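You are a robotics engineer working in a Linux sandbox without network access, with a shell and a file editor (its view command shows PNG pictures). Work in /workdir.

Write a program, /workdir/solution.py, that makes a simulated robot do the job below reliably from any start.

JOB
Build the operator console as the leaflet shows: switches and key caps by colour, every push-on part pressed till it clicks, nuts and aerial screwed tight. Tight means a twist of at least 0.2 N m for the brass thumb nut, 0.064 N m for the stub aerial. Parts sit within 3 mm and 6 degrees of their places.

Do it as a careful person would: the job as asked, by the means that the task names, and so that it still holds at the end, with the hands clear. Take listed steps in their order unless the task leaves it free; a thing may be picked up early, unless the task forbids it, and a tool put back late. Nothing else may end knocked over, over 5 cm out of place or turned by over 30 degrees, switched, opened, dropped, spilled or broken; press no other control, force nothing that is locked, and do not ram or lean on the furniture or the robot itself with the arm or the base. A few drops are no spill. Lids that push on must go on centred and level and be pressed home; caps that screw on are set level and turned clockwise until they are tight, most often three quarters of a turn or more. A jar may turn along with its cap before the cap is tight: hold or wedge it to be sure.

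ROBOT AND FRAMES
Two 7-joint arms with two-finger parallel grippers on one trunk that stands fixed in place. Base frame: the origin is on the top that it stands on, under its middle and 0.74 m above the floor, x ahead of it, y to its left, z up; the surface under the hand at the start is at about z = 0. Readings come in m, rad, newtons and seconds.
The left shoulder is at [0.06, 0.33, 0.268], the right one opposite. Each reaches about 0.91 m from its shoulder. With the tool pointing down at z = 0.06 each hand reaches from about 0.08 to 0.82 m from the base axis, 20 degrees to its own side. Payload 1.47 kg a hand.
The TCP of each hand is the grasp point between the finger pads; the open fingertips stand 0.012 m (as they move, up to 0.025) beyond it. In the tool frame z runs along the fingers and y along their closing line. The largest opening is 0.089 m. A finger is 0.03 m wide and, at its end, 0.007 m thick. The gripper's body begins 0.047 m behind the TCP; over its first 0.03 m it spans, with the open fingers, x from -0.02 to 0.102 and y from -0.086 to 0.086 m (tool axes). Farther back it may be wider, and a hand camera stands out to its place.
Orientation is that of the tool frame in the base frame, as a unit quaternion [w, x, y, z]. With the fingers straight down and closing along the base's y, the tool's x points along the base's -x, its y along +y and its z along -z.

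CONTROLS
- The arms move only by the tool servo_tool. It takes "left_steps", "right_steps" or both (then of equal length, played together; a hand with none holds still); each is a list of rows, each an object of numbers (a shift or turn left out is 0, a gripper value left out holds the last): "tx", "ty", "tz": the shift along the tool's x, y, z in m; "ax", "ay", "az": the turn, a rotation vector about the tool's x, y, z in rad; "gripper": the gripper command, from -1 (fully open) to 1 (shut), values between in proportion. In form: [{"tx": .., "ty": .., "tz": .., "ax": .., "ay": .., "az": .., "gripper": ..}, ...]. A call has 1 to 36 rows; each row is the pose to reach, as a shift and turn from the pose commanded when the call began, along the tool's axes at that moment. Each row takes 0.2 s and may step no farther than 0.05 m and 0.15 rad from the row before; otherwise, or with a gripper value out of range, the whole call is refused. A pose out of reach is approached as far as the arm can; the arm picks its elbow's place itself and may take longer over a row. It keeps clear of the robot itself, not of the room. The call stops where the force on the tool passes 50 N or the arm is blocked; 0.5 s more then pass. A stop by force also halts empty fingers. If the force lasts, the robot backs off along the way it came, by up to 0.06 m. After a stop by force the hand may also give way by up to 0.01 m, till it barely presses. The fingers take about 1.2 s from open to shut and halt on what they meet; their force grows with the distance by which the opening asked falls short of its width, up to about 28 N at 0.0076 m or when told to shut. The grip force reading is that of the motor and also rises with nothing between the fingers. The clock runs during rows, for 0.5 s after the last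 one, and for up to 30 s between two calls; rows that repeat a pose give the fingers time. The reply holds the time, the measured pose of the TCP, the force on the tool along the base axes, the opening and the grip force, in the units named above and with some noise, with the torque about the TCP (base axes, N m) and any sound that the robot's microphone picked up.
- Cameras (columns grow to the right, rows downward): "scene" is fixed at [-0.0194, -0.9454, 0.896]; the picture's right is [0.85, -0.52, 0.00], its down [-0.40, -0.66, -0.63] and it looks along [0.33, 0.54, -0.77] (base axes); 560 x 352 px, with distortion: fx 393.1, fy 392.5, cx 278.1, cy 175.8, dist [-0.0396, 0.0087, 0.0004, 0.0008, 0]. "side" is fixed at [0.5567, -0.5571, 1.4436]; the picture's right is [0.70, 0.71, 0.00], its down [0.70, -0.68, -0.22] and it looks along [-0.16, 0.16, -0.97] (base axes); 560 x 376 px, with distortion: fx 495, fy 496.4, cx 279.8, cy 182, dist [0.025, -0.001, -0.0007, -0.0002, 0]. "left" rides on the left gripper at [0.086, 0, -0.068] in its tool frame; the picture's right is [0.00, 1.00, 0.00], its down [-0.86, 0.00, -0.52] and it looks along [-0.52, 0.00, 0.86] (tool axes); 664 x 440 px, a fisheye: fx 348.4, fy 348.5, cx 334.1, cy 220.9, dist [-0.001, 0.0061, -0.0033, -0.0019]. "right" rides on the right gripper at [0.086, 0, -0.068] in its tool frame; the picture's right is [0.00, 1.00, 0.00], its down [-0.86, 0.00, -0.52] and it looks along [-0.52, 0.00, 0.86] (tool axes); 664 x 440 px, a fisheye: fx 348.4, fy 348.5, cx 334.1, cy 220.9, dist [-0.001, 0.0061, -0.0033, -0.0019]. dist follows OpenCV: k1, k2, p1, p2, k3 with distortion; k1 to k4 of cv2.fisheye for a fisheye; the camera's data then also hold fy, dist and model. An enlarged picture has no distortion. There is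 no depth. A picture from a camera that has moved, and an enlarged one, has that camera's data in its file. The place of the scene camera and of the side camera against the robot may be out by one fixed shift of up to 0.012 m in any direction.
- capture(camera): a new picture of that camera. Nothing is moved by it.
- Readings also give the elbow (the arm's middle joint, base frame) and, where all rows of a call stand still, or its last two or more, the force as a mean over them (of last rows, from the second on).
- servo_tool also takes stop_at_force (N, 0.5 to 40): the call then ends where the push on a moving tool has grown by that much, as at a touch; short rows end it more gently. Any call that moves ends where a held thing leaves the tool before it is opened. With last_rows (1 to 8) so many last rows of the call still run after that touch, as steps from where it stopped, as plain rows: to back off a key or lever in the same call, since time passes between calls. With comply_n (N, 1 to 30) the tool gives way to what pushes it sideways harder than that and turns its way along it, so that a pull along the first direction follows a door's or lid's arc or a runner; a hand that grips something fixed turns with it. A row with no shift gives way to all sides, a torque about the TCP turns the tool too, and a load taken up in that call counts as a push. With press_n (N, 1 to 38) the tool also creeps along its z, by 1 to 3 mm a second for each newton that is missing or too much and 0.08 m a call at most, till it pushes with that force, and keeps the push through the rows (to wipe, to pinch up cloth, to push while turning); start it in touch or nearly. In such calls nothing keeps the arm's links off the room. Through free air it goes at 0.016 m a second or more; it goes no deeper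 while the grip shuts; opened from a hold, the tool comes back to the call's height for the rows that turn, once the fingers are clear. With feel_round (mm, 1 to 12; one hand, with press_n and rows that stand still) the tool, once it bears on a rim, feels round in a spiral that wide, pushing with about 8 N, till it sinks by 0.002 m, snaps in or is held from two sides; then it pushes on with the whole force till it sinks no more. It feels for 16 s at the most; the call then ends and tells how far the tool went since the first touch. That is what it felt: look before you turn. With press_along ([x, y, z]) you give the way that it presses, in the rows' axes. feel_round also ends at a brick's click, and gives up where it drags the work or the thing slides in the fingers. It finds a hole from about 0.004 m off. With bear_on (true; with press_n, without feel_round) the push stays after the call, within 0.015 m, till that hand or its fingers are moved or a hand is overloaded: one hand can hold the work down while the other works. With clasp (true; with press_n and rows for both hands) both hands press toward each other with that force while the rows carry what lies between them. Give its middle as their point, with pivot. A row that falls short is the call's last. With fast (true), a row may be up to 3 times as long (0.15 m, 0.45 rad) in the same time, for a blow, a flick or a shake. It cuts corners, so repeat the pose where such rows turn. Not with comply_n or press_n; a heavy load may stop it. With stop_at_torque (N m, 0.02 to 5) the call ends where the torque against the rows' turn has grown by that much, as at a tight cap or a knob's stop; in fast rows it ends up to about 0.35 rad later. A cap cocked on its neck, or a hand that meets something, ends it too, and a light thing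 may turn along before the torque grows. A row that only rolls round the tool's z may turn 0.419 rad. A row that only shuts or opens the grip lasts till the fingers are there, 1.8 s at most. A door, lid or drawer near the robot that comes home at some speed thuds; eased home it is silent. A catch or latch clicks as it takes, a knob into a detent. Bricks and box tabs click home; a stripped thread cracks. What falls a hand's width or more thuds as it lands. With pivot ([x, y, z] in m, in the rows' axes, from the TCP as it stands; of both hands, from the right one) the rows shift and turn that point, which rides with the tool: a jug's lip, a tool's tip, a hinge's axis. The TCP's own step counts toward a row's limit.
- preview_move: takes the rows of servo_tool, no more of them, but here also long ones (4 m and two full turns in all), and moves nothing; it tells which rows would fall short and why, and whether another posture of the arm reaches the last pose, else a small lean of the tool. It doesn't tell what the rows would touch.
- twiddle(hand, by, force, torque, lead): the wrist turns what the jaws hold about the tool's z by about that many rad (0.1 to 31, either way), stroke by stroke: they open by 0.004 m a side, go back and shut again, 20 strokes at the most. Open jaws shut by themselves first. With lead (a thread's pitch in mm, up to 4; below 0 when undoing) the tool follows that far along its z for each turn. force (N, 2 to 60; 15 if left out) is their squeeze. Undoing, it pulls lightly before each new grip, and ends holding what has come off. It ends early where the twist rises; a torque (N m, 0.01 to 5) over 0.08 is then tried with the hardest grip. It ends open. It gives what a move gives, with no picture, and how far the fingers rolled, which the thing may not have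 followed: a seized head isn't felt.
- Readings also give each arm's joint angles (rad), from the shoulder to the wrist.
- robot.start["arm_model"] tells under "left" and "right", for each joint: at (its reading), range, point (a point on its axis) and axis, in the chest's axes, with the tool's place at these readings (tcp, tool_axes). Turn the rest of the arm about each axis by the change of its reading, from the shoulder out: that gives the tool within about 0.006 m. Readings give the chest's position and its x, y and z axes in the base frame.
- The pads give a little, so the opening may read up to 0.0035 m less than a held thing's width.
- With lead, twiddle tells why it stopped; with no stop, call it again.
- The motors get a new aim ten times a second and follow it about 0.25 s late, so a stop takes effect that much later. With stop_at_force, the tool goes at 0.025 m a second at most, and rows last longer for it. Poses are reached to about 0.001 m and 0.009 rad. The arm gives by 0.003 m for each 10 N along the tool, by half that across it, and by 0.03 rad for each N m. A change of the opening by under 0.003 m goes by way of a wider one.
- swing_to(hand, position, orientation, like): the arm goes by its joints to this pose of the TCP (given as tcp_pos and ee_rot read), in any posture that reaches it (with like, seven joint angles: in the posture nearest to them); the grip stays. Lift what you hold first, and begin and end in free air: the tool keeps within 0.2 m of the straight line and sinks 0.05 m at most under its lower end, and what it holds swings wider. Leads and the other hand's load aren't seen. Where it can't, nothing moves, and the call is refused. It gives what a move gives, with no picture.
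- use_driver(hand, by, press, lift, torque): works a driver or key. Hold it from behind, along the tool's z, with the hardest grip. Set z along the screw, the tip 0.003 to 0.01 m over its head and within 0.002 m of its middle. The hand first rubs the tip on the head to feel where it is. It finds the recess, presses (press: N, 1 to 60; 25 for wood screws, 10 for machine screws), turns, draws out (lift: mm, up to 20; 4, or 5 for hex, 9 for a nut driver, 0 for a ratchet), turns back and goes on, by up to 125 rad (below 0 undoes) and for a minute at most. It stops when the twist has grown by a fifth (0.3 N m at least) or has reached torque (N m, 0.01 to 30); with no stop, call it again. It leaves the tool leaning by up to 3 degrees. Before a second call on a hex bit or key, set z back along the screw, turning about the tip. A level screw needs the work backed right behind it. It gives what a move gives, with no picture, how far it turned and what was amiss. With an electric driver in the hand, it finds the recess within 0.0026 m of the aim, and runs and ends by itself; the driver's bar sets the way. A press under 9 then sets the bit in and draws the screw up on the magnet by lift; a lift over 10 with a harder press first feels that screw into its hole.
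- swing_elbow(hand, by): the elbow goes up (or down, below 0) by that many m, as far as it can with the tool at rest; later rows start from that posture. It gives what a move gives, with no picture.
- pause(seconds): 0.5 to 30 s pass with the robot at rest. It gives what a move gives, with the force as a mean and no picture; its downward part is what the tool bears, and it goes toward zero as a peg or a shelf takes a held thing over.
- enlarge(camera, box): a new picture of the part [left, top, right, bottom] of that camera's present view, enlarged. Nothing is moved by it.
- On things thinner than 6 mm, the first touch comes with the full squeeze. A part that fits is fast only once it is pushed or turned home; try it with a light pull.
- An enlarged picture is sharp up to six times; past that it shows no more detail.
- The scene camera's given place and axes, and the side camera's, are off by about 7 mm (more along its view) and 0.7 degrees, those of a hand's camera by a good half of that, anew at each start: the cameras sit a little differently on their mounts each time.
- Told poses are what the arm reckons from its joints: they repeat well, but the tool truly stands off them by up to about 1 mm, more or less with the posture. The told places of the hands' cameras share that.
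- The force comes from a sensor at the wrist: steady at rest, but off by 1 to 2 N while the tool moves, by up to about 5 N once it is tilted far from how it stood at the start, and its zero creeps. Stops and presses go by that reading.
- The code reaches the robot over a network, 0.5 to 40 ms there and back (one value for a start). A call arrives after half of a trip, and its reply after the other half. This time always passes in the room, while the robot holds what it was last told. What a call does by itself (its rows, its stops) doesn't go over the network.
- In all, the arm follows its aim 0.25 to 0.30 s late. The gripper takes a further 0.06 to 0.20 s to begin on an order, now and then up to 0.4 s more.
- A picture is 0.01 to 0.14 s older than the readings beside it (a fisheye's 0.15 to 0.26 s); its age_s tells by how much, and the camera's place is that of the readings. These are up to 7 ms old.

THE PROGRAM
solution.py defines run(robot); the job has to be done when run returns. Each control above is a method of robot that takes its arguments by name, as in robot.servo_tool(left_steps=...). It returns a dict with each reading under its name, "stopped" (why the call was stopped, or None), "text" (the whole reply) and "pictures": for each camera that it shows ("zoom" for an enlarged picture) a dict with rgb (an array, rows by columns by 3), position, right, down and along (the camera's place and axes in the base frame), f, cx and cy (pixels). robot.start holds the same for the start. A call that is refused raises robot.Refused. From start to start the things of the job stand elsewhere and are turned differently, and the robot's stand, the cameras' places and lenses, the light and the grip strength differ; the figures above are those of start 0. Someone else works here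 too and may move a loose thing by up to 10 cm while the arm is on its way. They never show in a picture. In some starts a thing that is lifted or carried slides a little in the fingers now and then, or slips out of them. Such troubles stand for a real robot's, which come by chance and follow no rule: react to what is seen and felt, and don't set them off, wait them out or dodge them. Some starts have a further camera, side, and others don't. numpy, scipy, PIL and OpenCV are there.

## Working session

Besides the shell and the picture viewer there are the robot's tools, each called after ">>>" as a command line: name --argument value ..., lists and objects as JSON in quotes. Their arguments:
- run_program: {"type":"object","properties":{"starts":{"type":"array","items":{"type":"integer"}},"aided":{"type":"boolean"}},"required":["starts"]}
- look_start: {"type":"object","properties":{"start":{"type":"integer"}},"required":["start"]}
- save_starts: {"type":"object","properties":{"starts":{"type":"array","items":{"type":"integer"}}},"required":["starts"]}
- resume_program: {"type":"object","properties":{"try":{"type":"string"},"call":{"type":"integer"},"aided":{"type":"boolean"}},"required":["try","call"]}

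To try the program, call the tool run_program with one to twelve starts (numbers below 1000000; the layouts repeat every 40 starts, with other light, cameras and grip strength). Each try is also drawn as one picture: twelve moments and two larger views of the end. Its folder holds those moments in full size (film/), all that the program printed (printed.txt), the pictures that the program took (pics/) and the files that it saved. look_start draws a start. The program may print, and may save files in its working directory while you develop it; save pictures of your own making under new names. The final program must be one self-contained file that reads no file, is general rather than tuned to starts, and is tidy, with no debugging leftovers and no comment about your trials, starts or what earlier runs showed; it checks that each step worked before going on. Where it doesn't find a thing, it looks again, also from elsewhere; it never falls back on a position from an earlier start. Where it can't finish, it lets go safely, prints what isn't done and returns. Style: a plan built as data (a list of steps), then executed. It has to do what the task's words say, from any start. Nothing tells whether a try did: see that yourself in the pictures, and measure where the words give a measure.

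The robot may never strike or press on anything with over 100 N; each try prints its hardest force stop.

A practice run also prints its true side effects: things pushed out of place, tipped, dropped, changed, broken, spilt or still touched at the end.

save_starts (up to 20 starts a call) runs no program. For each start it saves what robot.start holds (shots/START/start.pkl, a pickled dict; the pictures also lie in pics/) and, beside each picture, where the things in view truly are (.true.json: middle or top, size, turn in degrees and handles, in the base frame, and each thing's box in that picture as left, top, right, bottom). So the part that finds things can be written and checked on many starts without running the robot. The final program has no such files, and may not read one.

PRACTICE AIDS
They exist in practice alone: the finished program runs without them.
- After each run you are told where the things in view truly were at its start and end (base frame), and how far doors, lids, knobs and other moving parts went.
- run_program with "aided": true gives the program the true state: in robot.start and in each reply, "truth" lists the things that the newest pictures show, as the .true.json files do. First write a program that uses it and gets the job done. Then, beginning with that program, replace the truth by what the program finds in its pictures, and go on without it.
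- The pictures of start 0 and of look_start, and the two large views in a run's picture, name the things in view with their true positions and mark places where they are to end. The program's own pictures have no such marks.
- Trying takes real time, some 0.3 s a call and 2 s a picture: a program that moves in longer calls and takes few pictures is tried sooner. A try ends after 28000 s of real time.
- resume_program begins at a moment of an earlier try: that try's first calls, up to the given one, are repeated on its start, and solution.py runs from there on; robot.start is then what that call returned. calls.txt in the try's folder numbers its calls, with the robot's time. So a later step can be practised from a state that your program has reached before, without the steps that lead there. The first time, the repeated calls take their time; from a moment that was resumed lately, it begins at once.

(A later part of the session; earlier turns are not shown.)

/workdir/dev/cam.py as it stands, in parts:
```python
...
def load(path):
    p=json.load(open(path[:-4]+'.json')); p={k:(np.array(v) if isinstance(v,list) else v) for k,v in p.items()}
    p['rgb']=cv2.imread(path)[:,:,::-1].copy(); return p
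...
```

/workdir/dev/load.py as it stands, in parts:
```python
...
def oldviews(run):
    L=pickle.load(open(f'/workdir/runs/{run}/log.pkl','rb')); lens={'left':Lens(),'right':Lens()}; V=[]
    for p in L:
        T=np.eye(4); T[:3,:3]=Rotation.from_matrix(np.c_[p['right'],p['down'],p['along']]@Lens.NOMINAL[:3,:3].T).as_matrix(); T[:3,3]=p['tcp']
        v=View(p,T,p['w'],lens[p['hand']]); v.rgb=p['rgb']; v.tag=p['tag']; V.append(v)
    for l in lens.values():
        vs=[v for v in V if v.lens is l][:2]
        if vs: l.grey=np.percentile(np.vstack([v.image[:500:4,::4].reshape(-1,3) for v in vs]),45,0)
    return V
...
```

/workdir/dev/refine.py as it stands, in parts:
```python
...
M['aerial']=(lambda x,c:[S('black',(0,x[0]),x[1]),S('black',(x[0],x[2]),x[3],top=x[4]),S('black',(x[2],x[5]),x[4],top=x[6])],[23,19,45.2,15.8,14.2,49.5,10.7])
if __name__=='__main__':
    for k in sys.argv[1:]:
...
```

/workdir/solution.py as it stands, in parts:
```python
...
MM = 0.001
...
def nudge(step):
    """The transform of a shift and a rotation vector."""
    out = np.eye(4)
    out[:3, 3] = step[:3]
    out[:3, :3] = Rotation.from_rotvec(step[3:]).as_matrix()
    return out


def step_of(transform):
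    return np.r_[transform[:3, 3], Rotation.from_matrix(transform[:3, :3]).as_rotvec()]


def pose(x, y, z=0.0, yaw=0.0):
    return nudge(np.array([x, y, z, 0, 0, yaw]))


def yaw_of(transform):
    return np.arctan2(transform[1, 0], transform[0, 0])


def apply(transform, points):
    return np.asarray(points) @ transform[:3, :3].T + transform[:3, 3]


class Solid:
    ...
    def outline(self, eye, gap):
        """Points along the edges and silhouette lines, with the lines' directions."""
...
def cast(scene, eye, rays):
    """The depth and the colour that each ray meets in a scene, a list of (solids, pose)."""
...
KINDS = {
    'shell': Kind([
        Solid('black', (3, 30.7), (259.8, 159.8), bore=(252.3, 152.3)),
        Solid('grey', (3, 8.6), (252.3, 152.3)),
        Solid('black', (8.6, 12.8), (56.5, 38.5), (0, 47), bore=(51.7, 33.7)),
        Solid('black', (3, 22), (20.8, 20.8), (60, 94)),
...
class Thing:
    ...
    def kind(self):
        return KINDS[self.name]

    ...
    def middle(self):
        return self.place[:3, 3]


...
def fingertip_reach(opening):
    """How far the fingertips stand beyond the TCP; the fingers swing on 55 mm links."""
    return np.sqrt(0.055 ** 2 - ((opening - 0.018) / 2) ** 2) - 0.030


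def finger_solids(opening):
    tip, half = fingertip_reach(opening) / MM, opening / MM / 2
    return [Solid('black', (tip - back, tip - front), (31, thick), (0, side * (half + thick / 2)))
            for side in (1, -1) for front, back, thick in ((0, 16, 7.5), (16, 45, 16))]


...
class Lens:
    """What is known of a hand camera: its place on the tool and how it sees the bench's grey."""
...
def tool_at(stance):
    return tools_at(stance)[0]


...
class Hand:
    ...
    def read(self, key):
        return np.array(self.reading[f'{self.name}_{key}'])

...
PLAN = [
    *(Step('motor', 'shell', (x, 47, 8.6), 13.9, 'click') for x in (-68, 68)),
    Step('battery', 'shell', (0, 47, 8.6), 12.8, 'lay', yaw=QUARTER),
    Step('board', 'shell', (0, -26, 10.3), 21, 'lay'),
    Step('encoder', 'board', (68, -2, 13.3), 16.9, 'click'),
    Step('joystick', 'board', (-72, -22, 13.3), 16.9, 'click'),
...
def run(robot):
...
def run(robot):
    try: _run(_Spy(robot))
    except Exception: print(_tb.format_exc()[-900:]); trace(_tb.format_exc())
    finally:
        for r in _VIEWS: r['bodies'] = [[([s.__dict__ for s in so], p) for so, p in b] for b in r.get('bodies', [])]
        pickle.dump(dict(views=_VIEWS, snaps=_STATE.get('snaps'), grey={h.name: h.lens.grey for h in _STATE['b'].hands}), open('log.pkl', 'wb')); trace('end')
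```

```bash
    def direct_grasps(self, thing, step):
        """The grasps, best first, from which the part can go straight to its seat."""
        options = []
        for hand in self.hands:
            seatings = None
            for grasp in self.grasps(hand, thing, (0, 0.25, -0.25) if thing.kind.large else (0,)):
                if seatings is None or thing.kind.turns in (1, 2):
                    seatings = self.seatings(hand, step, grasp.held, grasp.width)
                if seatings:
                    grasp.seating = seatings[0][0] + 0.3 * hand.resting
                    options.append(grasp)
        return sorted(options, key=lambda grasp: grasp.cost + grasp.seating)

    def any_grasps(self, thing):
        options = [grasp for hand in self.hands for grasp in self.grasps(hand, thing, (0, 0.25, -0.25, 0.5, -0.5))]
        return sorted(options, key=lambda grasp: grasp.cost)

    # ---- handling

    def approach(self, thing, grasps):
        """Goes over the thing for the first of the grasps that can be reached, and returns that one."""
        for grasp in grasps[:6]:
            above = raised(grasp.stance, HOVER_HEIGHT - thing.kind.tips + 0.05 * thing.kind.large)
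            self.rise(grasp.hand)
            grasp.hand.set_jaws(grasp.width + JAW_PLAY + 0.02)
            if self.go(grasp.hand, above, then=[grasp.stance]):
                return grasp
        return None

    def pick(self, thing, choices):
        """Takes the thing by the best of the grasps that choices gives for it; returns the hand."""
        for _ in range(3):
            planned = self.approach(thing, choices(thing))
            if planned is None:
                return None
            hand = planned.hand
            thing = self.measure(hand, thing)
            for grasp in choices(thing):
                alike = grasp.hand is hand and norm(wrap(grasp.stance[3:] - planned.stance[3:])) < 0.2
                if alike and grasp.cost < planned.cost + 1:
                    self.take(thing, grasp)
                    return hand
        return None

    def take(self, thing, grasp):
        hand = grasp.hand
        hand.set_jaws(grasp.width + JAW_PLAY)
        hand.settle(raised(grasp.stance, 0.055 - thing.kind.tips))
        if not hand.follow([grasp.stance], 0.01, stop_at_force=7):
            raise Mishap(f'the fingers met something beside the {thing.name}')
        hand.set_jaws(0)
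        if abs(hand.opening + 0.001 - grasp.width) > 0.0035:
            hand.set_jaws(grasp.width + JAW_PLAY)
            raise Mishap(f'the fingers did not close on the {thing.name}')
        self.bench.forget([thing])
        # The jaws centre the part and square it to themselves.
        hand.load, hand.span = Thing(thing.name, grasp.held.copy()), hand.opening
        hand.load.place[[0, 2], 3] = (inv(hand.tool) @ tool_at(grasp.stance) @ grasp.held)[[0, 2], 3]
        view = hand.look(thing.middle + [0, 0, thing.kind.height / 2], 0.16 if thing.kind.large else 0.05)
        hand.load.place, hand.load.score = self.see_load(hand, view, [])
        self.rise(hand)

    def placings(self, hand):
        """Free poses on the bench for the held part, the roomy and handy ones first."""
        load, bench = hand.load, self.bench
        here = hand.aim @ load.place
        taker = min(self.hands, key=lambda other: norm(bench.shell.middle[:2] - other.shoulder))
        spots = [np.array([x, y]) for x in np.arange(0.12, 0.5, 0.03)
                 for y in bench.shell.middle[1] + np.arange(-0.42, 0.43, 0.03)]
        spots.sort(key=lambda spot: norm(spot - here[:2, 3]) + 0.5 * norm(spot - bench.shell.middle[:2])
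                   + (not 0.24 < norm(spot - taker.shoulder) < 0.62))
        footprint = load_spheres(load.name, np.diag([-1.0, 1, -1, 1]))
        for room in (0.029, 0.018, 0.008):
            for spot in spots:
                for yaw in yaw_of(here) + np.array([0, 1, -1, 2, -2, 3, -3, 4]) * np.pi / 4:
                    thing = Thing(load.name, pose(*spot, 0, yaw))
                    stance = stance_of(thing.place @ inv(load.place))
                    path = np.array([raised(stance, by) for by in (0, 0.03, CARRY_HEIGHT)])
                    if hand.reach_to_spare(path) < 0.015:
                        continue
                    if bench.clearances([*spot, 0, yaw, 0], footprint)[0] < room:
                        if load.kind.large:
                            continue
                        break
                    if self.gaps(hand, path, hand.span + JAW_PLAY).min() > min(room, ROOMY):
                        yield thing, stance
                        if not load.kind.turns:
                            break

    def set_down(self, hand):
        """Stands the held part on a free spot, if possible one from which it can go to its seat."""
        step = next(step for step in PLAN if step.part == hand.load.name)
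        for choosy in (True, False):
            for thing, stance in islice(self.placings(hand), 60):
                if choosy and not any(grasp.cost < 1.5 for grasp in self.direct_grasps(thing, step)):
                    continue
                if self.go(hand, raised(stance, CARRY_HEIGHT), then=[stance]):
                    if not hand.follow([raised(stance, 0.015)], 0.01, stop_at_force=5):
                        self.bench.things.append(Thing('clutter', thing.place, 0))
                        continue
                    hand.follow([raised(stance, -0.003)], 0.002, stop_at_force=3)
                    hand.let_go(JAW_PLAY)
                    self.bench.things.append(thing)
                    self.rise(hand)
                    return
        raise Impasse(f'there is no room to put the {hand.load.name} down')

    def make_room(self, thing):
        """Moves the nearest other part away from the thing."""
        near = [other for other in self.bench.near(thing.middle, 0.09) if other is not thing and other.kind.tips]
        for other in sorted(near, key=lambda other: norm(other.middle - thing.middle)):
            if hand := self.pick(other, self.any_grasps):
                self.set_down(hand)
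                return
        view = self.observe(thing.middle, 0.24)
        if view and not thing.kind.large:
            self.bench.review(view, thing.middle, 0.12)

    def fetch(self, step):
        """Gets the step's part into a hand that can seat it, by way of the bench if need be."""
        for _ in range(4):
            thing = self.find(step.part)
            direct = self.direct_grasps(thing, step)
            if direct and (direct[0].cost < 2.5 or direct[0].cost < self.any_grasps(thing)[0].cost + 1):
                if thing.kind.large:
                    # A large part in the hand hides its seat, so that is looked at beforehand.
                    self.inspect_seat(direct[0], step)
                if hand := self.pick(thing, lambda thing: self.direct_grasps(thing, step)):
                    return hand
            if hand := self.pick(self.find(step.part), self.any_grasps):
                self.set_down(hand)
            else:
                self.make_room(self.find(step.part))
        raise Mishap(f'no good hold on the {step.part} was found')

    # ---- fitting

    def inspect_seat(self, grasp, step):
        hand, stance = grasp.hand, self.seatings(grasp.hand, step, grasp.held, grasp.width)[0][1]
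        self.rise(hand)
        hand.set_jaws(WIDEST)
        if self.go(hand, raised(stance, 0.075)):
            self.locate(hand.look(self.bench.shell.middle, 0.16), step)

    def line_up(self, hand, step):
        """Brings the held part over its seat, looks at both, and returns the stance that seats it."""
        bench, load = self.bench, hand.load
        lift = max(step.travel + 0.016, 0.028)
        for _, stance in self.seatings(hand, step, load.place, hand.span)[:4]:
            if self.go(hand, raised(stance, max(lift, CARRY_HEIGHT - step.place[2, 3])), then=[stance]):
                break
        else:
            raise Mishap(f'the seat of the {step.part} cannot be reached')
        hand.move(raised(stance, lift))
        seated = inv(bench.shell.place) @ tool_at(stance) @ load.place
        view = hand.look(apply(bench.shell.place, seated[:3, 3]) + [0, 0, lift / 2], 0.16 if load.kind.large else 0.065)
        held, agreed = self.see_load(hand, view, bench.console())
        if norm(held[:3, 3] - load.place[:3, 3]) > 0.0012 or agreed < 0.6 * load.score:
            raise Mishap(f'the {step.part} has slid in the fingers')
        if not load.kind.large:
            self.locate(view, step, [(load.kind.solids, view.tool @ held)])
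            held, _ = self.see_load(hand, view, bench.console())
        # The pose of the hold is made up for by shifting and turning only; the pitch stays as it is.
        return np.r_[stance_of(bench.shell.place @ seated @ inv(held))[:4], stance[4]]

    def lower(self, hand, step, stance):
        """Lowers the held part into its guide, feeling round for it if need be; returns whether it is in."""
        hand.clicked = False
        hand.settle(raised(stance, step.travel + 0.0025))
        say('over', hand, stance)
        hand.follow([raised(stance, -0.003)], 0.0015, stop_at_force=3)
        say('touch', hand, stance)
        if not hand.clicked:
            hand.press(4 if step.fixing == 'screw' else 7)
            say('press', hand, stance)
        allowed = {'click': step.travel / 2 - 0.0005, 'lay': 0.0016, 'screw': step.travel + 0.002}[step.fixing]
        if not hand.clicked and hand.tool[2, 3] - stance[2] > allowed:
            hand.press(9, feel_round=3)
            say('felt', hand, stance)
        return hand.clicked or hand.tool[2, 3] - stance[2] < allowed

    def press_home(self, hand, stance):
        for force in (13, 20, 28):
            if not hand.clicked:
                hand.press(force)
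                say(f'press{force}', hand, stance)
        return hand.clicked

    def screw_on(self, hand, step):
        """Turns the part till it is tight; one that binds too early is undone. Returns whether it is on."""
        load, axis, turned = hand.load, hand.tool[:2, 3], 0.0
        hand.load = None
        for _ in range(5):
            rolled, tight = hand.turn(25, step.lead, 1.5 * step.torque)
            turned += rolled
            say('turn', hand, np.r_[axis, self.bench.shell.middle[2] + step.place[2, 3] + load.place[2, 3]])
            if tight:
                break
            hand.settle(np.r_[axis, hand.stance[2:]])
        if tight and turned > 0.7 * 2 * np.pi * step.turns:
            return True
        for _ in range(3):
            hand.turn(-min(turned + 2 * np.pi, 25), -step.lead, 3 * step.torque)
            say('undo', hand, np.r_[axis, self.bench.shell.middle[2] + step.place[2, 3] + load.place[2, 3]])
            if hand.opening < hand.span + 0.002:
                break
        else:
            hand.set_jaws(0)
        hand.load = load
        return False

    def sits_right(self, hand, step):
        """Backs away from the part and sees whether it sits at the height of its seat."""
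        bench, kind = self.bench, KINDS[step.part]
        hand.move(raised(hand.stance, 0.035), shift=0.01)
        view = hand.look((bench.shell.place @ step.place)[:3, 3] + [0, 0, 0.01], 0.16 if kind.large else 0.065)
        if not kind.large:
            self.locate(view, step, [(kind.solids, bench.shell.place @ step.place)])
        seat = bench.shell.place @ step.place
        spread = [0.002, 0.002, 0.005, 0.02, 0.02, 0.02] if kind.large else [3e-4, 3e-4, 0.005, 1e-3, 1e-3, 0.02]
        place, agreed = align([view], [(kind.solids, seat)], spread, 0.005, 0.003 if kind.large else 0.001, bench.console())
        trace('after', agreed, step_of(inv(seat) @ place), view=view, bodies=[(kind.solids, place)])
        return True

    def fit(self, hand, step):
        """Fits the held part, taking aim afresh if it does not go on."""
        for _ in range(3):
            stance = self.line_up(hand, step)
            done = self.lower(hand, step, stance)
            if done and step.fixing == 'click':
                done = self.press_home(hand, stance)
            hand.ease_off()
            if done and step.fixing == 'screw':
                done = self.screw_on(hand, step)
            elif done:
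                hand.let_go(0.006)
            if done:
                return
            hand.move(raised(hand.stance, step.travel + 0.005), shift=0.004, stop_at_force=8)
        raise Mishap(f'the {step.part} did not go on')

    def carry_out(self, step):
        """Does one step of the plan, starting afresh from what is seen whenever it goes amiss."""
        lost = None
        for _ in range(ATTEMPTS):
            try:
                for hand in self.hands:
                    if hand.load:
                        self.set_down(hand)
                if lost:
                    lost, last = None, lost
                    self.find_console() if last.name == 'shell' else self.look_round(last.spot, 0.32, last.name)
                hand = self.fetch(step)
                self.fit(hand, step)
                break
            except Mishap as mishap:
                print(f'{step.part}: {mishap}')
                trace('MISHAP', mishap)
                if isinstance(mishap, Loss):
                    lost = mishap
        else:
            raise Impasse(f'the {step.part} could not be fitted')
        try:
            self.sits_right(hand, step)
        except Mishap as mishap:
            trace('MISHAP', mishap)
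        self.bench.fitted.append(Thing(step.part, step.place))

    def withdraw(self):
        """Puts down whatever is still held and takes both hands clear."""
        for hand in self.hands:
            try:
                if hand.load:
                    self.set_down(hand)
                self.park(hand)
            except (Mishap, Impasse, self.robot.Refused) as trouble:
                print(f'While withdrawing: {trouble}')


def run(robot):
    builder, undone = Builder(robot), list(PLAN)
    try:
        builder.survey()
        while undone:
            builder.carry_out(undone[0])
            undone.pop(0)
    except (Mishap, Impasse, robot.Refused) as trouble:
        print(f'Stopped: {trouble}. Not fitted: {", ".join(step.part for step in undone)}.')
    else:
        print('The console is built.')
    builder.withdraw()
EOF
python3 - <<'EOF'
p='/workdir/src/c_hand.py'; s=open(p).read()
s=s.replace("        self.spot = spot\n","        self.name, self.spot = name, spot\n")
s=s.replace('''    @property
    def miss(self):''','''    @property
    def resting(self):
        return norm(self.aim[:3, 3] - self.rest[:3]) < 0.02

    @property
    def miss(self):''')
open(p,'w').write(s)
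p='/workdir/src/d_bench.py'; s=open(p).read()
s=s.replace("def find_large(self, name, views):","def find_large(self, name, views, near=None):")
s=s.replace('''        elif self.shell:
            allowed =''','''        elif near is not None:
            allowed = norm(points - near, axis=-1) < 0.16
        elif self.shell:
            allowed =''')
open(p,'w').write(s)
p='/workdir/src/z_debug.py'; s=open(p).read()
s=s.replace("_look = Hand.look\n",'''def say(tag, hand, stance):
    trace(tag, round((hand.tool[2, 3] - stance[2]) / MM, 1), ((hand.tool[:2, 3] - stance[:2]) / MM).round(1), 'F', hand.read('ft_force').round(0).astype(int), *([extra(hand)] if extra(hand) else []))
_look = Hand.look
''')
s=s.replace("except Mishap as e: trace(name, 'MISHAP', e); raise","except Mishap as e: raise")
s=s.replace("trace('call', _STATE['n']); return","trace('=====', step.part, 'call', _STATE['n']); return")
s=s.replace("if odd or (r['stopped'] and 'stop_at_force' not in k and n != 'twiddle')","if odd or (r['stopped'] and 'stop_at_force' not in k and 'feel_round' not in k and n != 'twiddle') or (r['stopped'] and 'left' in r['stopped'].replace('left hand','').replace('left tool',''))")
s=s.replace("if not l.startswith(('left_', 'right_', 'chest', 'time_s'))","if l and not l.startswith(('left_', 'right_', 'chest', 'time_s', 'strokes'))")
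open(p,'w').write(s)
EOF
grep -n "shell.body\|self.shell else" src/d_bench.py; dev/build.sh; python3 -m pyflakes solution.py 2>/dev/null | head
```

```text
45:        return scene + ([(WALL, self.shell.place), *self.console()] if self.shell else [])
built 1561
```

```bash
cd /workdir/dev && cat > mock.py <<'EOF'
# offline stand-in for the robot: python3 mock.py RUN  (layout taken from that run's first snapshot)
import sys,os,pickle,glob,time
import numpy as np, cv2
os.makedirs('/workdir/tmp/mock',exist_ok=True); os.chdir('/workdir/tmp/mock')
np.set_printoptions(precision=4,suppress=True,linewidth=160)
exec(compile(open('/workdir/solution.py').read(),'/workdir/solution.py','exec'))
rng=np.random.default_rng(1)
def paint(scene,cam,f,c,n):
    u,v=np.meshgrid(np.arange(n),np.arange(n)); R=np.stack([(u-c)/f,(v-c)/f,0*u+1.],-1)@cam[:3,:3].T; eye=cam[:3,3]
    D=np.full((n,n),np.inf); C=np.ones((n,n,3),np.float32)
    for solids,place in scene:
        for s in solids:
            h=s.walls[0].max(0); P=np.array([[e[0]+a*h[0],e[1]+b*h[1],e[2]] for e in(s.low,s.high) for a in(1,-1) for b in(1,-1)])
            L=apply(inv(cam)@place,P)
            if (L[:,2]<=.005).all(): continue
            if (L[:,2]<=.005).any(): x0=y0=0; x1=y1=n
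            else:
                px=L[:,:2]/L[:,2:]*f+c; x0,y0=np.clip(px.min(0)-1,0,n).astype(int); x1,y1=np.clip(px.max(0)+2,0,n).astype(int)
            if x1<=x0 or y1<=y0: continue
            d,col=cast([([s],place)],eye,R[y0:y1,x0:x1].reshape(-1,3)); d=d.reshape(y1-y0,-1); m=d<D[y0:y1,x0:x1]
            D[y0:y1,x0:x1][m]=d[m]; C[y0:y1,x0:x1][m]=col.reshape(*d.shape,3)[m]
    return np.clip(cv2.GaussianBlur(C,(0,0),.7)*100+rng.normal(0,2,C.shape),0,255).astype(np.uint8)
class Mock:
    class Refused(Exception): pass
    def __init__(s,run):
        L=pickle.load(open(f'/workdir/runs/{run}/log.pkl','rb')); S=pickle.loads(L['snaps'][0])
        s.shell=pose(*S['shell'][:2,3],0,yaw_of(S['shell'])); s.things=[]
        for n,p,sc in sorted(S['things'],key=lambda t:-t[2]):
            if n!='clutter' and sum(t.name==n for t in s.things)<(2 if n in('motor','nut') else 1): s.things.append(Thing(n,pose(*p[:2,3],0,yaw_of(p))))
        s.T={'left':tool_at([.46,0.1,.25,0+np.pi,0]),'right':tool_at([.35,-.44,.35,np.pi,0])}; s.w={'left':.0887,'right':.0887}
        s.held={}; s.t=0; s.turned=0; s.start=s.reply(); s.hook=lambda *a:None; s.done=[]
    def reply(s,text='',stopped=None,**k):
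        r=dict(text=text+(f'\nstopped: {stopped}' if stopped else ''),stopped=stopped,time_s=s.t,**k)
        for h,T in s.T.items():
            r.update({f'{h}_tcp_pos':T[:3,3].copy(),f'{h}_ee_rot':np.roll(Rotation.from_matrix(T[:3,:3]).as_quat(),1),f'{h}_gripper_width':s.w[h],f'{h}_ft_force':np.zeros(3),f'{h}_ft_torque':np.zeros(3),f'{h}_grasp_force':0,f'{h}_joint angles':np.zeros(7)})
        return r
    def capture(s,camera): return s.reply(pictures={camera:dict(f=348.,cx=332.,cy=220.,rgb=np.zeros((440,664,3)))})
    def pause(s,seconds): s.t+=seconds; return s.reply()
    def preview_move(s,**k): return s.reply('ok')
    def swing_to(s,hand,position,orientation,like=None):
        T=pose(*position); T[:3,:3]=Rotation.from_quat(np.roll(orientation,-1)).as_matrix(); s.T[hand]=T; s.t+=2; return s.reply()
    def enlarge(s,camera,box):
        m=(np.array(box[:2])+box[2:])/2-(332,220); a=norm(m)/348; half=(box[2]-box[0])/2/348; n=500
        cam=s.T[camera]@Lens.NOMINAL; nom=cam.copy()
        d=np.r_[np.sin(a)*m/(norm(m)+1e-9),np.cos(a)]; f=n/2/np.tan(half)*np.cos(a)**-1.5; c=n/2-f*d[:2]/d[2]
        scene=[(KINDS['shell'].solids,s.shell)]+[t.body for t in s.things]+[(finger_solids(s.w[camera]),s.T[camera])]
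        global _c
        return s.reply(pictures=dict(zoom=dict(rgb=paint2(scene,cam,f,c,n),f=f,cx=c[0],cy=c[1],right=nom[:3,0],down=nom[:3,1],along=nom[:3,2])))
    def floor(s,t):
        for st in PLAN:
            p=s.shell@st.place
            if st.part==t.name and norm(p[:2,3]-t.middle[:2])<.012 and st not in s.done:
                ok=norm(p[:2,3]-t.middle[:2])<.0009
                return (p[2,3]+(st.travel-.001 if st.fixing=='screw' else 0) if ok else st.entry*MM),(st if ok else None)
        return 0,None
    def low(s,t): return min(apply(t.place,so.outline(np.array([9.,0,0]),.002)[0])[:,2].min() for so in t.kind.solids)
    def servo_tool(s,left_steps=None,right_steps=None,stop_at_force=None,press_n=None,feel_round=None,**k):
        h='left' if left_steps else 'right'; rows=left_steps or right_steps; T0=s.T[h].copy(); text='';stopped=None; prev=np.zeros(6); s.t+=.5
        assert len(rows)<=36
        for r in rows:
            v=np.array([r.get(a,0) for a in('tx','ty','tz','ax','ay','az')]); d=step_of(inv(nudge(prev))@nudge(v)); prev=v; s.t+=.2
            assert norm(d[:3])<=.05 and norm(d[3:])<=.15,d
            T=T0@nudge(v)
            if press_n: T=pose(0,0,-.02)@T
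            if h in s.held:
                t,rel=s.held[h]; t.place=T@rel
                if feel_round:
                    for st in PLAN:
                        e=(s.shell@st.place)[:2,3]-t.middle[:2]
                        if st.part==t.name and norm(e)<.003: T=pose(*e)@T; t.place=T@rel; T0=pose(*e)@T0
                z,st=s.floor(t); lo=s.low(t)
                if lo<z-1e-4:
                    T=pose(0,0,z-lo)@T; t.place=T@rel
                    if st and st.fixing=='click' and press_n: text='heard: snap'
                    if not press_n:
                        stopped='force'; s.T[h]=T
                        if not stop_at_force and lo<z-.004: print('MOCK: rammed',t.name,lo,z)
                        break
            s.T[h]=T
            if 'gripper' in r: s.jaws(h,(1-r['gripper'])/2*.0887)
        s.hook(s,h)
        return s.reply(text,stopped)
    def jaws(s,h,w):
        s.t+=.6; T=s.T[h]
        if h in s.held:
            if w>s.w[h]:
                t,rel=s.held.pop(h); s.w[h]=w; z,st=s.floor(t)
                if st and st.fixing!='screw': s.done.append(st)
                up=t.place[2,2]
                if up>.9: t.place=pose(*t.middle[:2],z if not st or st.fixing!='screw' else t.middle[2],yaw_of(t.place))
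                print('MOCK: released',t.name,t.middle,round(up,2),'seated' if st else '')
            return
        for t in s.things:
            if not t.kind.tips: continue
            P=np.vstack([apply(inv(T)@t.place,so.outline(np.array([9.,0,0]),.001)[0]) for so in t.kind.solids])
            P=P[(np.abs(P[:,0])<.0155)&(P[:,2]<fingertip_reach(s.w[h]))&(P[:,2]>-.03)&(np.abs(P[:,1])<s.w[h]/2)]
            if len(P)>5 and np.ptp(P[:,1])>w:
                t.place=T@pose(0,-(P[:,1].max()+P[:,1].min())/2)@inv(T)@t.place; s.w[h]=np.ptp(P[:,1]); s.held[h]=(t,inv(T)@t.place); return
        s.w[h]=w
    def twiddle(s,hand,by,force,torque,lead):
        if hand in s.held: s.work=s.held.pop(hand)[0]; s.w[hand]+=.008; s.turned=0
        z,st=s.floor(s.work); need=st.turns*2*np.pi-s.turned; roll=min(need,18); s.turned+=roll; s.t+=60
        if roll==need: s.work.place=s.shell@st.place; s.T[hand]=pose(0,0,-st.travel+.001)@s.T[hand]; s.done.append(st)
        return s.reply(f'fingers rolled: {roll:.3f}','the twist at the wrist rose to the torque asked for' if roll==need else None)
def paint2(scene,cam,f,c,n):
    u,v=np.meshgrid(np.arange(n),np.arange(n)); R=np.stack([(u-c[0])/f,(v-c[1])/f,0*u+1.],-1)@cam[:3,:3].T; eye=cam[:3,3]
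    D=np.full((n,n),np.inf); C=np.ones((n,n,3),np.float32)
    for solids,place in scene:
        for s in solids:
            h=s.walls[0].max(0); P=np.array([[e[0]+a*h[0],e[1]+b*h[1],e[2]] for e in(s.low,s.high) for a in(1,-1) for b in(1,-1)])
            L=apply(inv(cam)@place,P)
            if (L[:,2]<=.005).all(): continue
            if (L[:,2]<=.005).any(): x0=y0=0; x1=y1=n
            else:
                px=L[:,:2]/L[:,2:]*f+c; x0,y0=np.clip(px.min(0)-1,0,n).astype(int); x1,y1=np.clip(px.max(0)+2,0,n).astype(int)
            if x1<=x0 or y1<=y0: continue
            d,col=cast([([s],place)],eye,R[y0:y1,x0:x1].reshape(-1,3)); d=d.reshape(y1-y0,-1); m=d<D[y0:y1,x0:x1]
            D[y0:y1,x0:x1][m]=d[m]; C[y0:y1,x0:x1][m]=col.reshape(*d.shape,3)[m]
    return np.clip(cv2.GaussianBlur(C,(0,0),.7)*100+rng.normal(0,2,C.shape),0,255).astype(np.uint8)
if __name__=='__main__':
    M=Mock(sys.argv[1])
    if len(sys.argv)>2: exec(open(sys.argv[2]).read())
    run(M); print('sim time',M.t,'done',len(M.done))
EOF
python3 - <<'EOF'
s=open('/workdir/dev/mock.py').read()
a=s.index("def paint(scene"); b=s.index("class Mock")
s=s[:a]+s[b:]
s=s.replace("        global _c\n","")
open('/workdir/dev/mock.py','w').write(s)
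EOF
time OMP_NUM_THREADS=1 timeout 560 python3 mock.py 015_start0 2>&1 | tail -40; cut -c1-200 /workdir/tmp/mock/log.txt | head -40
```

```text
MOCK: released motor [ 0.3837 -0.2473  0.0086] 1.0 seated
MOCK: released motor [ 0.3815 -0.3832  0.0086] 1.0 seated
MOCK: released battery [ 0.3826 -0.3152  0.0086] 1.0 seated
MOCK: released board [ 0.3095 -0.3141  0.0103] 1.0 seated
MOCK: released encoder [ 0.3324 -0.3825  0.0133] 1.0 seated
MOCK: released joystick [ 0.3147 -0.2422  0.0133] 1.0 seated
MOCK: released red switch [ 0.2905 -0.3778  0.0133] 1.0 seated
MOCK: released blue switch [ 0.291  -0.3478  0.0133] 1.0 seated
MOCK: released yellow switch [ 0.2914 -0.3178  0.0133] 1.0 seated
MOCK: released green switch [ 0.292  -0.2878  0.0133] 1.0 seated
MOCK: released plate [ 0.3357 -0.3143  0.0308] 1.0 seated
MOCK: released red cap [ 0.2905 -0.3778  0.0377] 1.0 seated
MOCK: released blue cap [ 0.291  -0.3478  0.0377] 1.0 seated
MOCK: released yellow cap [ 0.2914 -0.3178  0.0377] 1.0 seated
MOCK: released green cap [ 0.292  -0.2879  0.0377] 1.0 seated
MOCK: released knob [ 0.3323 -0.3825  0.0373] 1.0 seated
MOCK: released grip [ 0.3146 -0.2421  0.039 ] 1.0 seated
The console is built.
sim time 1109.6000000000204 done 20
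[57/6] mount left [0.0, -0.0, -0.0]mm [0, 0, 0]mrad shell(0.336,-0.314,-91;0.76) [0.336, -0.314, 0.0]
[77/7] mount right [0.0, -0.0, 0.0]mm [0, 0, 0]mrad shell(0.336,-0.314,-91;0.76) [0.336, -0.314, -0.0]
[84/11] observe [0.624, -0.65] v19
[88/11] observe [0.64, -0.05] v20
[88/16] survey leaflet(0.632,-0.350,-92;0.65) ball(0.623,0.136,0;0.38) board(0.274,-0.592,-93;0.91) plate(0.214,-0.009,-24;0.94) motor(0.422,-0.126,0;0.90) nut(0.486,-0.210,0;0.93) motor(0.488,-0.369,
[88/16] ===== motor call 96
[92/16] measured motor(0.488,-0.369,-0;0.87) moved [0.1, 0.0] v21
[98/16] held 1.00 [0.001, 0.001, -0.0] free 0.99 [-0.0, -0.0, -0.0]mm [0, 1, 0]mrad v22
[100/16] picked right w 0.01977 gf 0 [0.49, -0.37, 0.1, -2.36, -0.0] q [0.0, 0.0, 0.0, 0.0, 0.0, 0.0, 0.0]
[103/17] held 0.95 [0.0, 0.009, 0.0] free 0.96 [0.1, -0.0, -0.1]mm [-1, 2, 0]mrad v23
[103/17] deck 0.99 [0.0, 0.0, 0.0]mm [0, 0, 0]mrad
[103/17] guide 0.99 [0.0, 0.0, -0.0]mm [0, 0, 0]mrad v23
[103/17] held 0.95 [-0.006, 0.028, 0.0] free 0.96 [0.1, 0.0, -0.1]mm [-1, 2, 0]mrad v23
[104/17] over 7.80 [0.0, -0.0] F [0, 0, 0]
[106/17] touch -0 [0.0, -0.0] F [0, 0, 0] ['stopped: force']
[108/17] press -0 [0.0, -0.0] F [0, 0, 0] ['heard: snap']
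[112/17] deck 1.00 [-0.0, -0.0, -0.0]mm [0, 0, 0]mrad
[112/17] guide 1.00 [0.0, -0.0, -0.0]mm [0, 0, 0]mrad v24
[112/17] after 0.99 [-0.0, 0.0, 0.1]mm [0, 0, 0]mrad v24
[112/17] ===== motor call 121
[116/17] measured motor(0.423,-0.126,0;0.88) moved [0.2, 0.1] v25
[122/18] held 0.99 [-0.003, 0.004, 0.0] free 0.99 [-0.0, 0.0, -0.0]mm [0, 1, 0]mrad v26
[124/18] picked right w 0.01977 gf 0 [0.42, -0.13, 0.1, -2.36, -0.0] q [0.0, 0.0, 0.0, 0.0, 0.0, 0.0, 0.0]
[127/18] held 0.95 [0.001, 0.005, 0.0] free 0.96 [0.1, -0.0, -0.1]mm [-1, 2, 0]mrad v27
[127/18] deck 0.99 [-0.0, 0.1, -0.0]mm [0, 0, 0]mrad
[127/18] guide 0.99 [-0.0, -0.0, -0.0]mm [0, 0, 0]mrad v27
[127/18] held 0.95 [-0.007, 0.005, -0.0] free 0.96 [0.0, -0.0, -0.1]mm [-1, 2, 0]mrad v27
[129/18] over 7.80 [0.0, 0.0] F [0, 0, 0]
[130/18] touch -0 [0.0, 0.0] F [0, 0, 0] ['stopped: force']
[132/18] press -0 [0.0, 0.0] F [0, 0, 0] ['heard: snap']
[136/18] deck 0.99 [0.0, 0.1, -0.0]mm [0, 0, 0]mrad
[136/18] guide 0.99 [0.0, -0.0, -0.0]mm [0, 0, 0]mrad v28
[136/18] after 1.00 [-0.0, 0.0, 0.1]mm [0, 0, 0]mrad v28
[136/18] ===== battery call 147
[142/19] measured battery(0.510,-0.022,160;0.93) moved [-0.0, -0.1] v29
[148/19] held 1.00 [0.015, 0.003, -1.023] free 1.00 [0.0, 0.0, -0.0]mm [0, 0, -1]mrad v30
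[149/19] picked right w 0.04962 gf 0 [0.51, -0.02, 0.09, 2.78, -0.0] q [0.0, 0.0, 0.0, 0.0, 0.0, 0.0, 0.0]
[153/19] held 1.00 [-0.089, -0.001, 0.423] free 1.00 [-0.1, -0.0, -0.0]mm [-1, 0, 0]mrad v31
[153/19] deck 1.00 [-0.1, 0.0, -0.0]mm [0, 0, 0]mrad
[153/19] guide 1.00 [-0.0, 0.0, -0.0]mm [0, 0, 0]mrad v31
real	0m41.713s
user	0m39.224s
sys	0m2.532s
```

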